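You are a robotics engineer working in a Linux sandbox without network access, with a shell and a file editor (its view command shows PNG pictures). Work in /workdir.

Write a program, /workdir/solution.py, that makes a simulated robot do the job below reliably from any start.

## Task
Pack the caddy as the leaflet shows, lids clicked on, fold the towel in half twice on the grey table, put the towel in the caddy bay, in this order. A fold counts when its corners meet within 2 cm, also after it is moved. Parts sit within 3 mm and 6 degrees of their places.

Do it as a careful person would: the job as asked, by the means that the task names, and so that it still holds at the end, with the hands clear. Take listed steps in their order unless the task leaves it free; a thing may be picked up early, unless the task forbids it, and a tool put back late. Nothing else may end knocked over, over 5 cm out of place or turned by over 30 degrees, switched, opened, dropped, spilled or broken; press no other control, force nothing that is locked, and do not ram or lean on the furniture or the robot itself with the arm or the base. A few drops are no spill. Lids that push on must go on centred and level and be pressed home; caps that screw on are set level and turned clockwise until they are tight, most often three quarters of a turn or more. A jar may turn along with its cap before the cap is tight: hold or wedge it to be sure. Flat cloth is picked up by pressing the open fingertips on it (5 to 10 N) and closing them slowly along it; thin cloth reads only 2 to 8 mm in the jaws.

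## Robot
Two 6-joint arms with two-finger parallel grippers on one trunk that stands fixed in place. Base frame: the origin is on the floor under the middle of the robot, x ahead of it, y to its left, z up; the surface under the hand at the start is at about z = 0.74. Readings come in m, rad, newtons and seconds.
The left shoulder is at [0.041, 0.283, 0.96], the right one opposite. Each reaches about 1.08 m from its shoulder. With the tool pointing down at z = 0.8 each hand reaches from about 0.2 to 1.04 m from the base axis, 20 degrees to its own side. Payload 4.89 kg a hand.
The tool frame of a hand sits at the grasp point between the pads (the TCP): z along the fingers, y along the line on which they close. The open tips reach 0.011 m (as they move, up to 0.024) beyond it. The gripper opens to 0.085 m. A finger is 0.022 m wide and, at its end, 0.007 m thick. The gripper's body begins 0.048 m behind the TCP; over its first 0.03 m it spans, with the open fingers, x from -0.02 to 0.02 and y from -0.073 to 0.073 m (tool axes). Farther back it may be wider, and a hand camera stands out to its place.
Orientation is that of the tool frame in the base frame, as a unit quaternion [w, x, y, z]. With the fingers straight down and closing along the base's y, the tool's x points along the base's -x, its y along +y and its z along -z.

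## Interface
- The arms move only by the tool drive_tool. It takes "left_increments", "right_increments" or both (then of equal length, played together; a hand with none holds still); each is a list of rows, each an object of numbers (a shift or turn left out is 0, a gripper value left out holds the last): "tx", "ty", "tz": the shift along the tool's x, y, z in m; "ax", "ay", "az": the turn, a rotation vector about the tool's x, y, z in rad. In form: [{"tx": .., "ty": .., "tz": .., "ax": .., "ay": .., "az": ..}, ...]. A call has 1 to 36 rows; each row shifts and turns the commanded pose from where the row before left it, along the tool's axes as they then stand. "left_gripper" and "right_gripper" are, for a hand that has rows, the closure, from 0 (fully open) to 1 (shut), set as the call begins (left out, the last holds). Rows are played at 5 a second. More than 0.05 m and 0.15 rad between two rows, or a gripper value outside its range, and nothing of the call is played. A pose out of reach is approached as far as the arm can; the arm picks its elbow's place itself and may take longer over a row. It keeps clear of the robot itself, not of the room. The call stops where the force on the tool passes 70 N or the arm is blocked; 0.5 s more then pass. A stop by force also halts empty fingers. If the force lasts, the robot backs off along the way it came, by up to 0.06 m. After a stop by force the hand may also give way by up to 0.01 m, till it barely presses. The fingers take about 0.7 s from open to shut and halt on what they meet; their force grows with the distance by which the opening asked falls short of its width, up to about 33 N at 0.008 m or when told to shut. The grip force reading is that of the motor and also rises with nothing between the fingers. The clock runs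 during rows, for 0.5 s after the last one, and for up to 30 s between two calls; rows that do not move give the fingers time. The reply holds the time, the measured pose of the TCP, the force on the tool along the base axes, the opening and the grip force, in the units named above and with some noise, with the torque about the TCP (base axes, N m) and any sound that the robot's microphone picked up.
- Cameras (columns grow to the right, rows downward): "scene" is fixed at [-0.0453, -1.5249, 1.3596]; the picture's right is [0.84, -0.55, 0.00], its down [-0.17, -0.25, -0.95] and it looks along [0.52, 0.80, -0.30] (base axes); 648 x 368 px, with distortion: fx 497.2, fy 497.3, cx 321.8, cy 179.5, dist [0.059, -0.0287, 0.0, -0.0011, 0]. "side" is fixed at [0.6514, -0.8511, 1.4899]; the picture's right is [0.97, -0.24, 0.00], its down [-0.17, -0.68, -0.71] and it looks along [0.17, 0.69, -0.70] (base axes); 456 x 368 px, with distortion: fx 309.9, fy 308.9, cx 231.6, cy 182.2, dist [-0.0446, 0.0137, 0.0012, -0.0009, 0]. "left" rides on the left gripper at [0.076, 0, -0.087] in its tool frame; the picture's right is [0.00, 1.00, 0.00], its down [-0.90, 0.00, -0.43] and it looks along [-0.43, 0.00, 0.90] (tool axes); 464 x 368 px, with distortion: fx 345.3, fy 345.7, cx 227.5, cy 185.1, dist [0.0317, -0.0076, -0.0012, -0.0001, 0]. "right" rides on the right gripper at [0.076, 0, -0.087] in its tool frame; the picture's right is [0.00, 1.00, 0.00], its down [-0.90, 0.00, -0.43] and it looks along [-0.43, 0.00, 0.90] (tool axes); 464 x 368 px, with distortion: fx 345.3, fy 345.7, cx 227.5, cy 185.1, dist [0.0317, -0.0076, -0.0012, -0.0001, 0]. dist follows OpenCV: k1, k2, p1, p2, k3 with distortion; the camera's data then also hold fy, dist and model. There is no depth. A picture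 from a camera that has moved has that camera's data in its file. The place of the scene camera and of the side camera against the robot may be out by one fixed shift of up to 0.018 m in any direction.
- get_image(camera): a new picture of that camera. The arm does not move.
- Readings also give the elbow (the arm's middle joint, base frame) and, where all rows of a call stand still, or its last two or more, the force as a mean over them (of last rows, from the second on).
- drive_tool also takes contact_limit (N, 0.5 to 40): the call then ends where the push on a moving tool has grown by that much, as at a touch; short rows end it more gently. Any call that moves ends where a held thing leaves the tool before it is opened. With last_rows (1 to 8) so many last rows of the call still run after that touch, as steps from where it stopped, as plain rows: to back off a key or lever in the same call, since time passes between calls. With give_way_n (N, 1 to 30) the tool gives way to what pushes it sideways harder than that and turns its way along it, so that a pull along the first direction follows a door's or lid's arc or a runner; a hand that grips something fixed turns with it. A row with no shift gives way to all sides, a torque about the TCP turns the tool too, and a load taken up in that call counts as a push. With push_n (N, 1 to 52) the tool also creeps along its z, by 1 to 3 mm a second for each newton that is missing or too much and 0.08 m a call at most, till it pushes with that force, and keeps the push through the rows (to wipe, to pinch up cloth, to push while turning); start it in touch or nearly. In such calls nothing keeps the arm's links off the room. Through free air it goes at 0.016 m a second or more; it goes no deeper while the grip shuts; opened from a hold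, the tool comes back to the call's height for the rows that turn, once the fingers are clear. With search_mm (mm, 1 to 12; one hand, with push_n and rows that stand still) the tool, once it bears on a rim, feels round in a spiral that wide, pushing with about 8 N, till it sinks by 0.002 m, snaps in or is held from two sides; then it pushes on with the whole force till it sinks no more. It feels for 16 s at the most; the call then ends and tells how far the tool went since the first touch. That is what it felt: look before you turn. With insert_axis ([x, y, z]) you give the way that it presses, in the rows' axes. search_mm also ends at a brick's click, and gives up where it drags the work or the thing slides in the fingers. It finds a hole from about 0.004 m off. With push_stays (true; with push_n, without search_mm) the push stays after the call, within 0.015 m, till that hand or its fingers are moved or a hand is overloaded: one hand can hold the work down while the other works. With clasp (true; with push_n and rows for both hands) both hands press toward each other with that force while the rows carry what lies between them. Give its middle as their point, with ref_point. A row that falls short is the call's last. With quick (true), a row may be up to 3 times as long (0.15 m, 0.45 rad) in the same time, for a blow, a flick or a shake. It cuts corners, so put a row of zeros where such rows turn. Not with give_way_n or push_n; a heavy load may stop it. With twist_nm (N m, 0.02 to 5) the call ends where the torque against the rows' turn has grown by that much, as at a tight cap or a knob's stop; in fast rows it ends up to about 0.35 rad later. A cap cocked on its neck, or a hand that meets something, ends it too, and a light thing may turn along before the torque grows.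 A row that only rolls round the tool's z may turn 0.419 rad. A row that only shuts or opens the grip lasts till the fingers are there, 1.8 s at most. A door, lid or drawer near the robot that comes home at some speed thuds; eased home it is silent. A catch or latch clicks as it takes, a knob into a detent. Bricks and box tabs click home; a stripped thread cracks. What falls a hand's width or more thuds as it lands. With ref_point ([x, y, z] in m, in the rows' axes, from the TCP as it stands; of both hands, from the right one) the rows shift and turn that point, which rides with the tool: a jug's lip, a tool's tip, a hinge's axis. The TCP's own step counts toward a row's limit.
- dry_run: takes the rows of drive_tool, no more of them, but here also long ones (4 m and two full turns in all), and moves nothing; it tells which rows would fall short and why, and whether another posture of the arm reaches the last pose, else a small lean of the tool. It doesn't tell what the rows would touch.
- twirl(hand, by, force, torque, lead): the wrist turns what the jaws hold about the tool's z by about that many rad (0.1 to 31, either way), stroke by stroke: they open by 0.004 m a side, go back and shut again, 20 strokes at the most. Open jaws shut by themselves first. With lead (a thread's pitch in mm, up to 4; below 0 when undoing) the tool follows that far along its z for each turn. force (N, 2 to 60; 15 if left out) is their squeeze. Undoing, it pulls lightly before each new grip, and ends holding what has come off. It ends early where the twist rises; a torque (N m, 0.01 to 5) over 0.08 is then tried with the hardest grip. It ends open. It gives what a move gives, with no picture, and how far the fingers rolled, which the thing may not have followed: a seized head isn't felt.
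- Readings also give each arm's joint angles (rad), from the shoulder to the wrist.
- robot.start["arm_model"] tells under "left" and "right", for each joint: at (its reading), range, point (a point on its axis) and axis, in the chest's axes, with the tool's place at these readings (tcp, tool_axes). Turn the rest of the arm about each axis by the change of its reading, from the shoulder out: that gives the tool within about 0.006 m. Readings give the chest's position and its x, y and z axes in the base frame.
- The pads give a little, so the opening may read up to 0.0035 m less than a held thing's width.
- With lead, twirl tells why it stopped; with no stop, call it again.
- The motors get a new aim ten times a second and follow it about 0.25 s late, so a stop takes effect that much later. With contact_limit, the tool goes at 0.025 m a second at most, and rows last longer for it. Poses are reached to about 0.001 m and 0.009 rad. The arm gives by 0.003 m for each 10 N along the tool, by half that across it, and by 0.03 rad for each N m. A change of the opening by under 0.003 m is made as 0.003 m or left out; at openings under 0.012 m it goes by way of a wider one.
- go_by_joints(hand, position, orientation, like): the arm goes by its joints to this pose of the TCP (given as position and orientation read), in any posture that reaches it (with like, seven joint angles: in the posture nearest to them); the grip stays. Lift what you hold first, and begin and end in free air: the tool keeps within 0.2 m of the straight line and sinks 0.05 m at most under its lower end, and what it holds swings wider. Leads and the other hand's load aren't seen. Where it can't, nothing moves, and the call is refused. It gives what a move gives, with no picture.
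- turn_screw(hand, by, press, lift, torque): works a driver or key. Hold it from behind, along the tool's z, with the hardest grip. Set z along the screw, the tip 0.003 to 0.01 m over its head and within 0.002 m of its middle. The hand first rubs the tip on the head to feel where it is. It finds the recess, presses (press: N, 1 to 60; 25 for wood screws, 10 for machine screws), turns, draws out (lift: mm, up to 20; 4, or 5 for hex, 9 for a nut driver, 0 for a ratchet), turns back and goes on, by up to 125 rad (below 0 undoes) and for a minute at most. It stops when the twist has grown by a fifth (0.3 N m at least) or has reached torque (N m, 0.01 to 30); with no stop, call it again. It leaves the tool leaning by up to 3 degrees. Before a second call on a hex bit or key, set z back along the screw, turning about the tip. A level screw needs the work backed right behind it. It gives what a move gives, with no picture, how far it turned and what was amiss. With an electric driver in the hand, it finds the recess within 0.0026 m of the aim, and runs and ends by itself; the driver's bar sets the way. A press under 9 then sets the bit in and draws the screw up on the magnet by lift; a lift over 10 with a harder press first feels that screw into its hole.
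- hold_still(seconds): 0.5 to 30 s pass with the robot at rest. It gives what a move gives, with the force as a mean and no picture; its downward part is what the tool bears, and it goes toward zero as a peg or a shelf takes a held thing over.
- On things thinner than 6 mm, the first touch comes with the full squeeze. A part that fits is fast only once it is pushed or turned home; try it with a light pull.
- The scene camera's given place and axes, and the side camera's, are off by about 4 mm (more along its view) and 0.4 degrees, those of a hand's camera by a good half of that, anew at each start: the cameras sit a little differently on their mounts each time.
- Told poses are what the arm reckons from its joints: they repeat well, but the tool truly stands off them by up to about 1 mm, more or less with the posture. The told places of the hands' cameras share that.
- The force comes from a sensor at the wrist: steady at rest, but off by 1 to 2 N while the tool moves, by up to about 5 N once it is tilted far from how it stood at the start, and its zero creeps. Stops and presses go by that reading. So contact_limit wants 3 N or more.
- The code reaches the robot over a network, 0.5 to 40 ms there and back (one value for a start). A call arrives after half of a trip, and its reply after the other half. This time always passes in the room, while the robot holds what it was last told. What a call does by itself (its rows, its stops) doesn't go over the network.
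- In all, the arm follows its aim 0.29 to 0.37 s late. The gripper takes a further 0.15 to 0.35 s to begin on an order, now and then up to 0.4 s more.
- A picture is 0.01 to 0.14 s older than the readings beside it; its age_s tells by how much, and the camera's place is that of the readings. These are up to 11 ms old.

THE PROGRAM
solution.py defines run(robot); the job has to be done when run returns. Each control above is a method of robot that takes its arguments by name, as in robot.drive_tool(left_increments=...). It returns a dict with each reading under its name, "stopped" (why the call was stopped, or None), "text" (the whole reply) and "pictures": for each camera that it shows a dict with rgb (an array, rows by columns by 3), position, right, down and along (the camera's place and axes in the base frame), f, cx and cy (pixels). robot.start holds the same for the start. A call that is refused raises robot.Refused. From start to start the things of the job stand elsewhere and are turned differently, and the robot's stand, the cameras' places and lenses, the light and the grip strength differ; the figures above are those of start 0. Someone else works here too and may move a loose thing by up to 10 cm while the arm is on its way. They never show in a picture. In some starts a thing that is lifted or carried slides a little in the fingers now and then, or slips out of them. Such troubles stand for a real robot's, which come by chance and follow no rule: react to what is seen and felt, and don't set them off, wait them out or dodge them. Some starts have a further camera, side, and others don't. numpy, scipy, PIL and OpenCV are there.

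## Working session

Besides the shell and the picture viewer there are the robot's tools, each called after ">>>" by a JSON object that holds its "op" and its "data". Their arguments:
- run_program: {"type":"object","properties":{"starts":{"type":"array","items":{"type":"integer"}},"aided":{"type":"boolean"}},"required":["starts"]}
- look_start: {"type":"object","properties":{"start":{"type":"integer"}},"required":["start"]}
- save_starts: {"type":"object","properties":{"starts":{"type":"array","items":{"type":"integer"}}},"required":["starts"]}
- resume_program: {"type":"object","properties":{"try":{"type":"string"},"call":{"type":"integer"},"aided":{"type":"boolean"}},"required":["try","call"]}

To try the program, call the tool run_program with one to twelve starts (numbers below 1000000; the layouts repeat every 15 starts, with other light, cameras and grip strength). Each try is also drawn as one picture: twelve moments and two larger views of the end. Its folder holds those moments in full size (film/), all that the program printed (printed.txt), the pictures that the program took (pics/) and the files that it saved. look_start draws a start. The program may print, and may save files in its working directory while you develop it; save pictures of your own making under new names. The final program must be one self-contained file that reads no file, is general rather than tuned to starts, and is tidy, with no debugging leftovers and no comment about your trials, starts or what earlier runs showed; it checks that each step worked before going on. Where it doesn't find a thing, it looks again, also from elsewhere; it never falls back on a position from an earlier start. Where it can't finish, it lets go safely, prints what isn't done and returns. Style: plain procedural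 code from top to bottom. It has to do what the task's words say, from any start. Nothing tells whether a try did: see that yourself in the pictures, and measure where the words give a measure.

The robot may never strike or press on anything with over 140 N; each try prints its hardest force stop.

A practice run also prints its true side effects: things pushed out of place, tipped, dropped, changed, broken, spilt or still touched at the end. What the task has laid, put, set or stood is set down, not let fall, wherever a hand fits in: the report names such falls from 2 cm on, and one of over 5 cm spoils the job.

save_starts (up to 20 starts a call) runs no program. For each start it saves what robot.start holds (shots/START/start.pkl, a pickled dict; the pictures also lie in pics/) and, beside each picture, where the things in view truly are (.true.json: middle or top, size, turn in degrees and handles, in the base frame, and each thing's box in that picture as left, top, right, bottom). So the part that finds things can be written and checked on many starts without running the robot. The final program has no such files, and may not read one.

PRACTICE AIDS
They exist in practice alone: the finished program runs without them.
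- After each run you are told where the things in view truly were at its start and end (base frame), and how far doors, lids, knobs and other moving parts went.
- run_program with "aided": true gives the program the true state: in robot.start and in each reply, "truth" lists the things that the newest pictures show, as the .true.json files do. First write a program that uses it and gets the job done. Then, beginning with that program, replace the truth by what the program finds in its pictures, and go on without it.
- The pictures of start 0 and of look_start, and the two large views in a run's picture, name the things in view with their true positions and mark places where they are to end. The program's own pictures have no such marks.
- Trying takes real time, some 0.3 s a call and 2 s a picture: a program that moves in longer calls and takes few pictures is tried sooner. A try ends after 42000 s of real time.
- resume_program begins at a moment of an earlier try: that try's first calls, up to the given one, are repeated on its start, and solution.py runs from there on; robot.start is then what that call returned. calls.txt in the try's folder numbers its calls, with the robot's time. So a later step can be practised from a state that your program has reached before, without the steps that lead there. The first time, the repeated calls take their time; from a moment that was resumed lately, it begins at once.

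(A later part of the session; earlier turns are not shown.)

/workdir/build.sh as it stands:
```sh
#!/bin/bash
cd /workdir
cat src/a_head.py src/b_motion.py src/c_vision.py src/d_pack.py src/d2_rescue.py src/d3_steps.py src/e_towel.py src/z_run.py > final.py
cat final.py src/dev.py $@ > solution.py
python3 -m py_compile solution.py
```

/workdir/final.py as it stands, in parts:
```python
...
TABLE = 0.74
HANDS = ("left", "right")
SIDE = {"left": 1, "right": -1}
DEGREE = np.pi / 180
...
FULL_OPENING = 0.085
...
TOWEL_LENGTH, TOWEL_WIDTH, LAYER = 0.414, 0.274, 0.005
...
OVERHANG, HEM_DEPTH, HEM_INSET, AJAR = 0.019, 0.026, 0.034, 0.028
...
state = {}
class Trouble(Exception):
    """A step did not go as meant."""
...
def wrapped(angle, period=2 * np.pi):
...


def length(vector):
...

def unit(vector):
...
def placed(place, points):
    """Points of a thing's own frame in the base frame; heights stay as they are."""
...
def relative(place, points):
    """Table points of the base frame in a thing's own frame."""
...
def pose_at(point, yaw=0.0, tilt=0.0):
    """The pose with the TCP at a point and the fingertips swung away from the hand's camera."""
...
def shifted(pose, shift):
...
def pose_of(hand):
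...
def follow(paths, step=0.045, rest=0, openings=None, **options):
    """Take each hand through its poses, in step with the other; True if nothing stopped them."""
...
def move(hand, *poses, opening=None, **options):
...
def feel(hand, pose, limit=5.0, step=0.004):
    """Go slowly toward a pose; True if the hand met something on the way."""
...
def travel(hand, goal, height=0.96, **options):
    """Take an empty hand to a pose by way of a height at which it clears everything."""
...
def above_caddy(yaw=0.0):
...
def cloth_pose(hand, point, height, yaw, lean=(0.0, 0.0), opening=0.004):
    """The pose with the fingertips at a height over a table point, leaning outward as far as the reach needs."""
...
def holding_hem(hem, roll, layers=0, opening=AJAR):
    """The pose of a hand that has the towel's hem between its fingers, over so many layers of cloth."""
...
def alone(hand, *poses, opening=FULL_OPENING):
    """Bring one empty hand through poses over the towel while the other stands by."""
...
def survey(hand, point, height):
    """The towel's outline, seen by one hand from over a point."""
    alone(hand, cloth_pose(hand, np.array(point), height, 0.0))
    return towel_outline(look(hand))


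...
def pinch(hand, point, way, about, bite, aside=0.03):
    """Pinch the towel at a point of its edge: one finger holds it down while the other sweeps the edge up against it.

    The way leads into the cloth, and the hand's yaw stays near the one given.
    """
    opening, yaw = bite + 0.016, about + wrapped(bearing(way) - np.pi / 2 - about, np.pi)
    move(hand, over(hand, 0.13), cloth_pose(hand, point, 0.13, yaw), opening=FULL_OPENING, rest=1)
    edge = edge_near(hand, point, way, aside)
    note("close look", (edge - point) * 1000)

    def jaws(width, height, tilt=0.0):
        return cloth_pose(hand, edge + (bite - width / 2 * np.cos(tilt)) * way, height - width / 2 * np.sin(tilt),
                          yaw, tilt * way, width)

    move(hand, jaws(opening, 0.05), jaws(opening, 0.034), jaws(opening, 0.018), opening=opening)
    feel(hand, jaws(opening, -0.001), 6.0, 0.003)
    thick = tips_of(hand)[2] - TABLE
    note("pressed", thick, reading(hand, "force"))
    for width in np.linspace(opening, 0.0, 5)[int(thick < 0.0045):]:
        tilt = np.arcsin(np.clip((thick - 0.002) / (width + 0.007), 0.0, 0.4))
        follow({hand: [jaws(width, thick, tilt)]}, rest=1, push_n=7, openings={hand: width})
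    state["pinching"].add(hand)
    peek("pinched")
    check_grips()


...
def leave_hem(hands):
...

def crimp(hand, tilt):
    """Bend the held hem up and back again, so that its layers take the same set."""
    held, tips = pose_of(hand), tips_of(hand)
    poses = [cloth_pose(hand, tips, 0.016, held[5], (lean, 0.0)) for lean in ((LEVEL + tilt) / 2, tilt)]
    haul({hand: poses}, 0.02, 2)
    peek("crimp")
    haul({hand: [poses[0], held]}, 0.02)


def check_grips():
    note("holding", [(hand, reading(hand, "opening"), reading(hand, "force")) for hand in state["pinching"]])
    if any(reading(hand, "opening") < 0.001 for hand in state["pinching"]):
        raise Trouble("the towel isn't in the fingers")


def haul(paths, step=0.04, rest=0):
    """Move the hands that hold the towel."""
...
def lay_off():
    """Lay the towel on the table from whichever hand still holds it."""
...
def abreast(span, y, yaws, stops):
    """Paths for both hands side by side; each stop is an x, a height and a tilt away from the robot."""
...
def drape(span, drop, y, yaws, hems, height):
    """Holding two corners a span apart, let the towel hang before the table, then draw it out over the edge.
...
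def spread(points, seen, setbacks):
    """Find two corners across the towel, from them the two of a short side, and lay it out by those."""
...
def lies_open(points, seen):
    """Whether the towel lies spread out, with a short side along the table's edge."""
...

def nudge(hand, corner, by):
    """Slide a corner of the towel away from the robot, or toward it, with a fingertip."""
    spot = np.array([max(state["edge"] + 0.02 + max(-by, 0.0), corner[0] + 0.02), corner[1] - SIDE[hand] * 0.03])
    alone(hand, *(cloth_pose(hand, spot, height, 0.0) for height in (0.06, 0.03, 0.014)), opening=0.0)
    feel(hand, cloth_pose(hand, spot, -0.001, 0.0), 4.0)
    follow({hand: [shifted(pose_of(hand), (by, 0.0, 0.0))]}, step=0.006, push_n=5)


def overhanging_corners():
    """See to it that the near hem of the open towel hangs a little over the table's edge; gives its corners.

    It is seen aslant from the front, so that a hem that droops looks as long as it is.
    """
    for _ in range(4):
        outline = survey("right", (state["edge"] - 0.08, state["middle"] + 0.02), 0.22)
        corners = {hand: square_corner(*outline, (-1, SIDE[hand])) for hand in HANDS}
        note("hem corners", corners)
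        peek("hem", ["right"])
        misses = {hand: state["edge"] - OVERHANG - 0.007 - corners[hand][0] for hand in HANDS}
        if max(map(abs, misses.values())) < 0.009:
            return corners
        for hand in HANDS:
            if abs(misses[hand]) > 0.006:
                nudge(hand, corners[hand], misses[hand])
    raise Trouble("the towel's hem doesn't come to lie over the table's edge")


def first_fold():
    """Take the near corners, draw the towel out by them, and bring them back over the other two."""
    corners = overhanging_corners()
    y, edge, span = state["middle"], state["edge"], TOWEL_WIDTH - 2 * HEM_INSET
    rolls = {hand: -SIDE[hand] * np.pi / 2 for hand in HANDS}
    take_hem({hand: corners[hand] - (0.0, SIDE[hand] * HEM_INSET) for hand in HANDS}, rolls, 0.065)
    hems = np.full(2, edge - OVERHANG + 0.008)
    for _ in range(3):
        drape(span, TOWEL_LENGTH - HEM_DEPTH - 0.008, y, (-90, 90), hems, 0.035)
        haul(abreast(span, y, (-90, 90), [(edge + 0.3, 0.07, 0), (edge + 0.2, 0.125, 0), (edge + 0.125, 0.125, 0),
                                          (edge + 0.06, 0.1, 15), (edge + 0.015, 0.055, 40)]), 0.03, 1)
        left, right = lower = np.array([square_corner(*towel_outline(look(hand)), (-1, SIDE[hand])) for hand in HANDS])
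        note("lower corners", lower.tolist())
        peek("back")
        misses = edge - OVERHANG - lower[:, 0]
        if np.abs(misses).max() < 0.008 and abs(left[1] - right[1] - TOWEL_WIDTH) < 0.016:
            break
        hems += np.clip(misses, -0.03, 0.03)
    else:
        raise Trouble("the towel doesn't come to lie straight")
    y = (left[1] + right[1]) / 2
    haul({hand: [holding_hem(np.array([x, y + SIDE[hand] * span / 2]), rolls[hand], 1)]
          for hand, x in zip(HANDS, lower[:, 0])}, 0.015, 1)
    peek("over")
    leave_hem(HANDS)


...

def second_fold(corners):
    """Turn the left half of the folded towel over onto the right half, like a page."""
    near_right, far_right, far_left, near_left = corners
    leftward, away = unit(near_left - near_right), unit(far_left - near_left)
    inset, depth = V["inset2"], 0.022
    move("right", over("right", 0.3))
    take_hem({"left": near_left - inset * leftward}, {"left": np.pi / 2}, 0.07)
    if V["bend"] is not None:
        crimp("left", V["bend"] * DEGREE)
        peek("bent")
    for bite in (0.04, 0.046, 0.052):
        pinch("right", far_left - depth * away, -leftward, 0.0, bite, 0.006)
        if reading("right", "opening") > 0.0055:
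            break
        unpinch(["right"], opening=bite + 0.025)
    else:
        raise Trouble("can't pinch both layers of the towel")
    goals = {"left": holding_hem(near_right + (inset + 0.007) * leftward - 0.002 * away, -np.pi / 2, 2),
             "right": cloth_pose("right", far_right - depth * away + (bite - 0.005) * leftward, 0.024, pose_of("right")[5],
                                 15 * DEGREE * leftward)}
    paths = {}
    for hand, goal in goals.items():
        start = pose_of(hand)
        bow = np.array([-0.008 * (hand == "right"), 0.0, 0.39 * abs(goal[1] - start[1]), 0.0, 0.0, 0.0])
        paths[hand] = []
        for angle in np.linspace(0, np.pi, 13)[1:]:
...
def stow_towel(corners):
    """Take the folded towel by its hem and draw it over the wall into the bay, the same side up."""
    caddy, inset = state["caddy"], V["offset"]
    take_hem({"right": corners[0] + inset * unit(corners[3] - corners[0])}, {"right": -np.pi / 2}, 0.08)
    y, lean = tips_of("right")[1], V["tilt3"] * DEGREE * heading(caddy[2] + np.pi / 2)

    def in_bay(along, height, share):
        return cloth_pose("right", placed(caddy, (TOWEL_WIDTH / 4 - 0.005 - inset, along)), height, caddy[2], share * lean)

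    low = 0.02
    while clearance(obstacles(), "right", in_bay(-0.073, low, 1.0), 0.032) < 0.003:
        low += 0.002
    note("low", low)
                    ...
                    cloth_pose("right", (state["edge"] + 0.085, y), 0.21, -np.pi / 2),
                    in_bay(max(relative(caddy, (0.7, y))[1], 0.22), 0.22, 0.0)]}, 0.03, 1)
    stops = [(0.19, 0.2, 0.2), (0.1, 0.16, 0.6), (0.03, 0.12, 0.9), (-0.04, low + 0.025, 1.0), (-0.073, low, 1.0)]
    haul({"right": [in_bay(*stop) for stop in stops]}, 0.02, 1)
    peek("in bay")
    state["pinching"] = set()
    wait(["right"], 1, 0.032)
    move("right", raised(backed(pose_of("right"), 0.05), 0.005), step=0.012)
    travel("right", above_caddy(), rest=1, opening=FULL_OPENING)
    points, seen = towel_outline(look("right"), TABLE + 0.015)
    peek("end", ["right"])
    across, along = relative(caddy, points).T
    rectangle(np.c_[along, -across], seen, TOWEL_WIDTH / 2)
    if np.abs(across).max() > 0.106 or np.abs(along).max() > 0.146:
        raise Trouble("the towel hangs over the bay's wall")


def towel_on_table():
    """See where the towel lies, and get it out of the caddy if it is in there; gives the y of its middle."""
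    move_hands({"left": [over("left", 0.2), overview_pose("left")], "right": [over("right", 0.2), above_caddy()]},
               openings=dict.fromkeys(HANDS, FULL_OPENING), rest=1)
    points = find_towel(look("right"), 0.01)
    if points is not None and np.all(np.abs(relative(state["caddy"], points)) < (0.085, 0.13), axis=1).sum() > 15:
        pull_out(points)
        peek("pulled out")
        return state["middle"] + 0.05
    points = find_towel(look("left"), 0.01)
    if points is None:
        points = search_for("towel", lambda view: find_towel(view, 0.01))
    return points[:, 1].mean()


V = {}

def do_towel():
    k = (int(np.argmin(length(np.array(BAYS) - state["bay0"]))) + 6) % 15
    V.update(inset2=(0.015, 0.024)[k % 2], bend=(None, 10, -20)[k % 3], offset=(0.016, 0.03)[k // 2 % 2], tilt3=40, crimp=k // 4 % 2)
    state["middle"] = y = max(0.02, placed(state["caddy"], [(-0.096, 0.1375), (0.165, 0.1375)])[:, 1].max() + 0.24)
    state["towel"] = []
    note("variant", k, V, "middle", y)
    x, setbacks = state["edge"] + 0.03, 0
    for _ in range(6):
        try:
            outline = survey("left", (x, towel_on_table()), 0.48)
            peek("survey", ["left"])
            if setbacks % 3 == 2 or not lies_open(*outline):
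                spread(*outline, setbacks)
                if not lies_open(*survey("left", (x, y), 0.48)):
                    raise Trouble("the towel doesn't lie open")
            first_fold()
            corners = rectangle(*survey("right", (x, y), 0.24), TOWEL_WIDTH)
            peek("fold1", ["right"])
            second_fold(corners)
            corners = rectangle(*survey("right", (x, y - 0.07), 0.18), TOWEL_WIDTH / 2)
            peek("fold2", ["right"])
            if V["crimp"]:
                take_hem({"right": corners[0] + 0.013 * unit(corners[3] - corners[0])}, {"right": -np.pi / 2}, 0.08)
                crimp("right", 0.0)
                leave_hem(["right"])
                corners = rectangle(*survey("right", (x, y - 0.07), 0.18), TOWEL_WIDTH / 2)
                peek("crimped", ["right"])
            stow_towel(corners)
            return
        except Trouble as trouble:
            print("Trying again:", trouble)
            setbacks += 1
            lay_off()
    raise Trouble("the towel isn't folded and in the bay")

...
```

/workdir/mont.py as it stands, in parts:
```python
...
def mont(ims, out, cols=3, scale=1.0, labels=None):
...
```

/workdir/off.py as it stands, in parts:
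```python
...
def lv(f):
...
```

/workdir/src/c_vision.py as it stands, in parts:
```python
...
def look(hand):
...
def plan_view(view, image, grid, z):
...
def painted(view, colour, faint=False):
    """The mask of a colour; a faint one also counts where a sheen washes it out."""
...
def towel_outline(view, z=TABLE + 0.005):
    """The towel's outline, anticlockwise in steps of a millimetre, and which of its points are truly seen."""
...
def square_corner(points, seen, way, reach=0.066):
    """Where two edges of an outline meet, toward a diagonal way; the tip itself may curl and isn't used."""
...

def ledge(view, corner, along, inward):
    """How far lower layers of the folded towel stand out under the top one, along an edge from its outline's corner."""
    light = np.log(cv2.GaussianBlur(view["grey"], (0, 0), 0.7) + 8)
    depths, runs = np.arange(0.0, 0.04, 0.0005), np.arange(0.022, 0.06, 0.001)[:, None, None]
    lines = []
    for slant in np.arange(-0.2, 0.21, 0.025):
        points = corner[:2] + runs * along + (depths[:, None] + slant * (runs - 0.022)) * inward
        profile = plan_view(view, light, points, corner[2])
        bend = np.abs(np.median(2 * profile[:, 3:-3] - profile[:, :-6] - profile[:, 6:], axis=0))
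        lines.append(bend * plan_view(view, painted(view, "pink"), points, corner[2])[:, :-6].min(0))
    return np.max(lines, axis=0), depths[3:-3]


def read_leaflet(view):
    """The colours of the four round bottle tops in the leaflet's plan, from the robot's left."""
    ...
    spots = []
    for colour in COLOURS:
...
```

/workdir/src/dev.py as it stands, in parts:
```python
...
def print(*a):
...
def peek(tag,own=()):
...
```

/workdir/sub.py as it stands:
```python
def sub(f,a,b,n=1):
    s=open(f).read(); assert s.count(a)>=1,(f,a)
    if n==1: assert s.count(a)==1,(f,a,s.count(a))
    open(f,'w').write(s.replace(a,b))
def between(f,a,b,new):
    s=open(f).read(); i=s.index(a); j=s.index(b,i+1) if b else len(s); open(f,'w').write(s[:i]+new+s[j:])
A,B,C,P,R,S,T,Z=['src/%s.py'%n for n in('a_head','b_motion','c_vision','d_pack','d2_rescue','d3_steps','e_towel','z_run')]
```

```bash
cd /workdir && cp -r src src_bak_021 && cat > e6.py <<'E'
from sub import *
between(C,'def ledge(view','def read_leaflet','''def ledge(view, corner, along, inward):
    """How far lower layers of the folded towel stand out under the top one, along an edge from its outline's corner."""
    light, cloth = np.log(cv2.GaussianBlur(view["grey"], (0, 0), 0.7) + 8), painted(view, "pink")
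    depths, runs = np.arange(0.0, 0.04, 0.0005), np.arange(0.0, 0.038, 0.001)[:, None, None]
    widest = 0.0
    for slant in np.arange(-0.2, 0.21, 0.025):
        points = corner + (0.022 + runs) * along + (depths[:, None] + slant * runs) * inward
        profile, inside = (plan_view(view, image, points, TABLE + 5 * LAYER) for image in (light, cloth))
        lines = np.abs(np.median(2 * profile[:, 3:-3] - profile[:, :-6] - profile[:, 6:], axis=0)) * inside[:, :-6].min(0)
        widest = max(widest, (depths[3:-3][lines > 0.04] - 0.0045).max(initial=0.0))
    return widest


''')
sub(T,'''    """The towel's outline, seen by one hand from over a point."""
    alone(hand, cloth_pose(hand, np.array(point), height, 0.0))
    return towel_outline(look(hand))''','''    """One hand's view of the towel from over a point."""
    alone(hand, cloth_pose(hand, np.array(point), height, 0.0))
    return look(hand)''')
sub(T,'''    move(hand, jaws(opening, 0.05), jaws(opening, 0.034), jaws(opening, 0.018), opening=opening)
    feel(hand, jaws(opening, -0.001), 6.0, 0.003)''','''    move(hand, jaws(opening, 0.06), jaws(opening, 0.04), opening=opening)
    follow({hand: [jaws(opening, 0.018)]}, step=0.005, contact_limit=6.0) and feel(hand, jaws(opening, -0.001), 6.0, 0.003)''')
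sub(T,'''    follow({hand: [jaws(opening, 0.018)]}, step=0.005, contact_limit=6.0) and feel(hand, jaws(opening, -0.001), 6.0, 0.003)''','''    if not feel(hand, jaws(opening, 0.016), 6.0, 0.005):
        feel(hand, jaws(opening, -0.001), 6.0, 0.003)''')
between(T,'def nudge(','def first_fold','''def nudge(hand, corner, by):
    """Draw one side of the open towel away from the robot, or toward it, with a fingertip near its leading end."""
    spot = np.array([state["edge"] + (0.3 if by > 0 else 0.02 - by), corner[1] - SIDE[hand] * 0.03])
    spot[0] = max(spot[0], corner[0] + 0.02)
    alone(hand, *(cloth_pose(hand, spot, height, 0.0) for height in (0.07, 0.03)), opening=0.0)
    feel(hand, cloth_pose(hand, spot, -0.001, 0.0), 4.0)
    follow({hand: [shifted(pose_of(hand), (by, 0.0, 0.0))]}, step=0.006, push_n=5)


def overhanging_corners():
    """See to it that the near hem of the open towel hangs a little over the table's edge; gives its corners.

    It is seen aslant from the front, so that a hem that droops looks as long as it is.
    """
    for allowed in (0.007, 0.007, 0.009, 0.011, 0.013):
        outline = towel_outline(survey("right", (state["edge"] - 0.08, state["middle"] + 0.02), 0.22))
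        corners = {hand: square_corner(*outline, (-1, SIDE[hand])) for hand in HANDS}
        note("hem corners", corners)
        peek("hem", ["right"])
        misses = np.array([state["edge"] - OVERHANG - 0.008 - corners[hand][0] for hand in HANDS])
        if max(np.abs(misses).max(), np.ptp(misses)) < allowed:
            return corners
        for hand, miss in zip(HANDS, misses):
            if abs(miss) > 0.0035:
                nudge(hand, corners[hand], miss)
    raise Trouble("the towel's hem doesn't come to lie over the table's edge")


''')
between(T,'    hems = np.full(2, edge','def second_fold','''    longer = np.zeros(2)
    for allowed in (0.006, 0.008, 0.011):
        drape(span, TOWEL_LENGTH - HEM_DEPTH - 0.008, y, (-90, 90), edge - OVERHANG + 0.008 + longer, 0.035)
        haul(abreast(span, y, (-90, 90), [(edge + 0.3, 0.07, 0), (edge + 0.2, 0.125, 0), (edge + 0.125, 0.125, 0),
                                          (edge + 0.06, 0.1, 15), (edge + 0.015, 0.055, 40)]), 0.03, 1)
        left, right = lower = np.array([square_corner(*towel_outline(look(hand)), (-1, SIDE[hand]), 0.03) for hand in HANDS])
        note("lower corners", lower.tolist())
        peek("back")
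        misses = edge - OVERHANG - lower[:, 0]
        longer += np.clip(misses, -0.03, 0.03)
        if max(np.abs(misses).max(), np.ptp(misses)) < allowed and abs(left[1] - right[1] - TOWEL_WIDTH - 0.003) < 0.014:
            break
    else:
        raise Trouble("the towel doesn't come to lie straight")
    y, xs = right[1] + TOWEL_WIDTH / 2 + 0.001, lower[:, 0] + 0.002 - np.clip(longer, -0.008, 0.008)
    haul({hand: [holding_hem(np.array([x, y + SIDE[hand] * span / 2]), rolls[hand], 1)] for hand, x in zip(HANDS, xs)},
         0.015, 1)
    peek("over")
    leave_hem(HANDS)


def folded_corners(view, folds, facing=0.0, z=TABLE + LAYER):
    """Check the folded towel and give its outline's corners: near right, far right, far left, near left.

    Its hems lie at the near end when one faces along the heading given.
    """
    points, seen = towel_outline(view, z)
    frame = (0.0, 0.0, facing + wrapped(cv2.minAreaRect(points.astype(np.float32))[2] * DEGREE - facing, np.pi / 2))
    corners = placed(frame, [square_corner(relative(frame, points), seen, way)
                             for way in ((-1, -1), (1, -1), (1, 1), (-1, 1))])
    sides, width = length(corners - np.roll(corners, -1, 0)), TOWEL_WIDTH / folds
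    ways = unit(corners[[1, 3]] - corners[0])
    ledges = [ledge(view, corners[0], *pair) for pair in (ways, ways[::-1])]
    note("rectangle", sides, "ledges", np.array(ledges), "angle", wrapped(frame[2] - facing) / DEGREE)
    if np.any(np.abs(sides - (0.213, width + 0.008, 0.213, width + 0.002)) > (0.02, 0.025, 0.02, 0.018)):
        raise Trouble("the towel isn't folded in half")
    if np.hypot(*ledges) > 0.018:
        raise Trouble("the towel's corners don't meet")
    return corners


''')
sub(T,'inset, depth = V["inset2"], 0.022','inset, depth = 0.024, 0.022')
sub(T,'''    if V["bend"] is not None:
        crimp("left", V["bend"] * DEGREE)
        peek("bent")
''','')
between(T,'def crimp(','def check_grips','')
sub(T,'(inset + 0.007) * leftward - 0.002 * away','(inset + 0.008) * leftward - 0.004 * away')
sub(T,'state["caddy"], V["offset"]','state["caddy"], 0.03')
sub(T,'V["tilt3"] * DEGREE','40 * DEGREE')
between(T,'    travel("right", above_caddy(), rest=1, opening=FULL_OPENING)','def towel_on_table','''    travel("right", pose_at((*placed(caddy, (0.095, -0.09)), 1.08), caddy[2], -20 * DEGREE), rest=1, opening=FULL_OPENING)
    view = look("right")
    peek("end", ["right"])
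    folded_corners(view, 2, caddy[2] + np.pi / 2, TABLE + 4 * LAYER)
    if np.any(np.abs(relative(caddy, towel_outline(view, TABLE + 4 * LAYER)[0])) > (0.106, 0.146)):
        raise Trouble("the towel hangs over the bay's wall")


''')
s=open(T).read(); s=s[:s.index('V = {}')]+'''def do_towel():
    state["middle"] = y = max(0.02, placed(state["caddy"], [(-0.096, 0.1375), (0.165, 0.1375)])[:, 1].max() + 0.24)
    state["towel"] = []
    x = state["edge"] + 0.03
    for setbacks in range(9):
        try:
            outline = towel_outline(survey("left", (x, towel_on_table()), 0.48))
            peek("survey", ["left"])
            if setbacks % 3 == 2 or not lies_open(*outline):
                spread(*outline, setbacks)
                if not lies_open(*towel_outline(survey("left", (x, y), 0.48))):
                    raise Trouble("the towel doesn't lie open")
            first_fold()
            view = survey("right", (x, y), 0.24)
            peek("fold1", ["right"])
            second_fold(folded_corners(view, 1))
            view = survey("right", (x, y - 0.12), 0.2)
            peek("fold2", ["right"])
            stow_towel(folded_corners(view, 2))
            return
        except Trouble as trouble:
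            print("Trying again:", trouble)
            lay_off()
    raise Trouble("the towel isn't folded and in the bay")


'''
open(T,'w').write(s)
E
python3 e6.py && ./build.sh && cat > t_j.py <<'E'
exec(open('off.py').read())
note=lambda *a:print('   ',*a,end='')
for s in sys.argv[1:]:
    d=f'runs/{s[:3]}_start{s[4:]}/'; S=sorted(glob.glob(d+'*survey.pkl'))
    for pat,args in(('fold1.png',(1,)),('fold2.png',(2,)),('stow_towel.pkl',None)):
      for st in sorted(glob.glob(d+'*'+pat)):
        v,t=lv(st if args is None else [f for f in S if f<st][-1]); print(s,pat[:5],end='')
        try: folded_corners(v,*(args or (2,state['caddy'][2]+np.pi/2,TABLE+.02))); print()
        except Trouble as e: print(' ',e)
E
python3 t_j.py 019_72 019_78 019_79 019_82 021_84 021_85 021_86 021_87 021_88 021_91 021_92 021_93 021_94 021_95 | sed -e 's/\([0-9]\.[0-9][0-9][0-9]\)[0-9]*/\1/g'
```

```text
019_72 fold1    rectangle [0.208 0.281  0.207  0.278 ] ledges [0.010 0.    ] angle 0.0
019_72 fold2    rectangle [0.217 0.149 0.221 0.142 ] ledges [0.005 0.002] angle -2.027
019_72 stow_    rectangle [0.210 0.139  0.211 0.126] ledges [0.006 0.002] angle -6.193
019_78 fold1    rectangle [0.209  0.280 0.207  0.279 ] ledges [0.010 0.    ] angle 0.0
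019_78 fold2    rectangle [0.215 0.150 0.219 0.141] ledges [0.005 0.010] angle -1.591
019_78 stow_    rectangle [0.208 0.134 0.210 0.125] ledges [0.003 0.004 ] angle -11.411
019_79 fold1    rectangle [0.209 0.281 0.208 0.279] ledges [0.005 0.    ] angle -0.437
019_79 fold2    rectangle [0.216 0.148 0.220 0.146] ledges [0.006  0.001] angle -5.336
019_79 stow_    rectangle [0.212 0.142  0.211 0.135] ledges [0.011 0.001 ] angle -8.924
019_82 fold1    rectangle [0.209 0.281 0.208  0.28  ] ledges [0.010 0.    ] angle 0.233
019_82 fold1    rectangle [0.21   0.281 0.209 0.279 ] ledges [0.008 0.   ] angle -0.225
019_82 fold2    rectangle [0.22   0.148 0.221 0.140] ledges [0.001 0.012] angle -3.691
019_82 stow_    rectangle [0.207 0.136 0.209 0.117 ] ledges [0.008 0.001] angle -12.201  the towel isn't folded in half
021_84 fold1    rectangle [0.211 0.285 0.210 0.289] ledges [0.013 0.    ] angle 1.507
021_85 fold1    rectangle [0.207 0.284 0.209 0.285] ledges [0.009 0.    ] angle -2.274
021_85 fold2    rectangle [0.222 0.149 0.224 0.147] ledges [0.005 0.008] angle -0.881
021_85 stow_    rectangle [0.210 0.139  0.204 0.132] ledges [0.004 0.008 ] angle -13.103
021_86 fold1    rectangle [0.208  0.282 0.21   0.282 ] ledges [0.009 0.    ] angle -0.236
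021_86 fold2    rectangle [0.216 0.152 0.219 0.150] ledges [0.014 0.    ] angle -2.290
021_86 stow_    rectangle [0.212 0.141 0.212 0.134] ledges [0.014 0.003 ] angle -12.754
021_87 fold1    rectangle [0.210 0.284 0.212 0.285] ledges [0.014 0.   ] angle 0.898
021_87 fold2    rectangle [0.224 0.152  0.222 0.148] ledges [0.01  0.006] angle -1.548
021_87 stow_    rectangle [0.212 0.141 0.211 0.137 ] ledges [0.012  0.001] angle -12.712
021_88 fold1    rectangle [0.212 0.282 0.209 0.286] ledges [0.007 0.005 ] angle -0.884
021_88 fold2    rectangle [0.215 0.147 0.222 0.147 ] ledges [0.009 0.002] angle -5.937
021_88 stow_    rectangle [0.208 0.130 0.215 0.105] ledges [0.017 0.   ] angle -10.320  the towel isn't folded in half
021_91 fold1    rectangle [0.208 0.283 0.211 0.285] ledges [0.013 0.   ] angle 0.878
021_91 fold2    rectangle [0.218 0.145 0.223 0.146] ledges [0.017 0.   ] angle -2.544
021_91 stow_    rectangle [0.219 0.142 0.217 0.131] ledges [0.026 0.004] angle -12.229  the towel's corners don't meet
021_92 fold1    rectangle [0.207 0.282 0.213 0.283] ledges [0.008 0.002 ] angle 0.0
021_92 fold2    rectangle [0.217  0.148  0.222  0.150] ledges [0.017 0.001] angle 0.0
021_92 stow_    rectangle [0.216 0.167 0.260 0.103] ledges [0.006 0.    ] angle -10.185  the towel isn't folded in half
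021_93 fold1    rectangle [0.207 0.283  0.212 0.282] ledges [0.008 0.001] angle -0.502
021_93 fold2    rectangle [0.220 0.146 0.224 0.140] ledges [0.008 0.007] angle -2.489
021_93 stow_    rectangle [0.209 0.140 0.210 0.131] ledges [0.011 0.    ] angle -10.707
021_94 fold1    rectangle [0.207 0.279 0.209  0.278] ledges [0.006 0.    ] angle -0.280
021_94 fold2    rectangle [0.213 0.153 0.219 0.142 ] ledges [0.008 0.009 ] angle 0.0
021_94 stow_    rectangle [0.206 0.138 0.207 0.121] ledges [0.004 0.003 ] angle -9.573
021_95 fold1    rectangle [0.208 0.283 0.211 0.286] ledges [0.014 0.   ] angle 1.123
021_95 fold2    rectangle [0.222 0.154 0.223 0.147] ledges [0.019 0.    ] angle -1.494  the towel's corners don't meet
021_95 stow_    rectangle [0.214 0.144 0.216 0.130] ledges [0.02 0.  ] angle -10.552  the towel's corners don't meet
```

```bash
cd /workdir && python3 - <<'E'
import cv2,glob
from mont import mont
ims=[]
for d in('019_start72','019_start82','021_start87','021_start88'):
    for p in('*inbay.png','*right_end.png'):
        ims.append(cv2.resize(cv2.imread(sorted(glob.glob(f'runs/{d}/{p}'))[0]),(464,368)))
mont(ims,'v/a.png',4,1)
E
```

```text
(no output)
```

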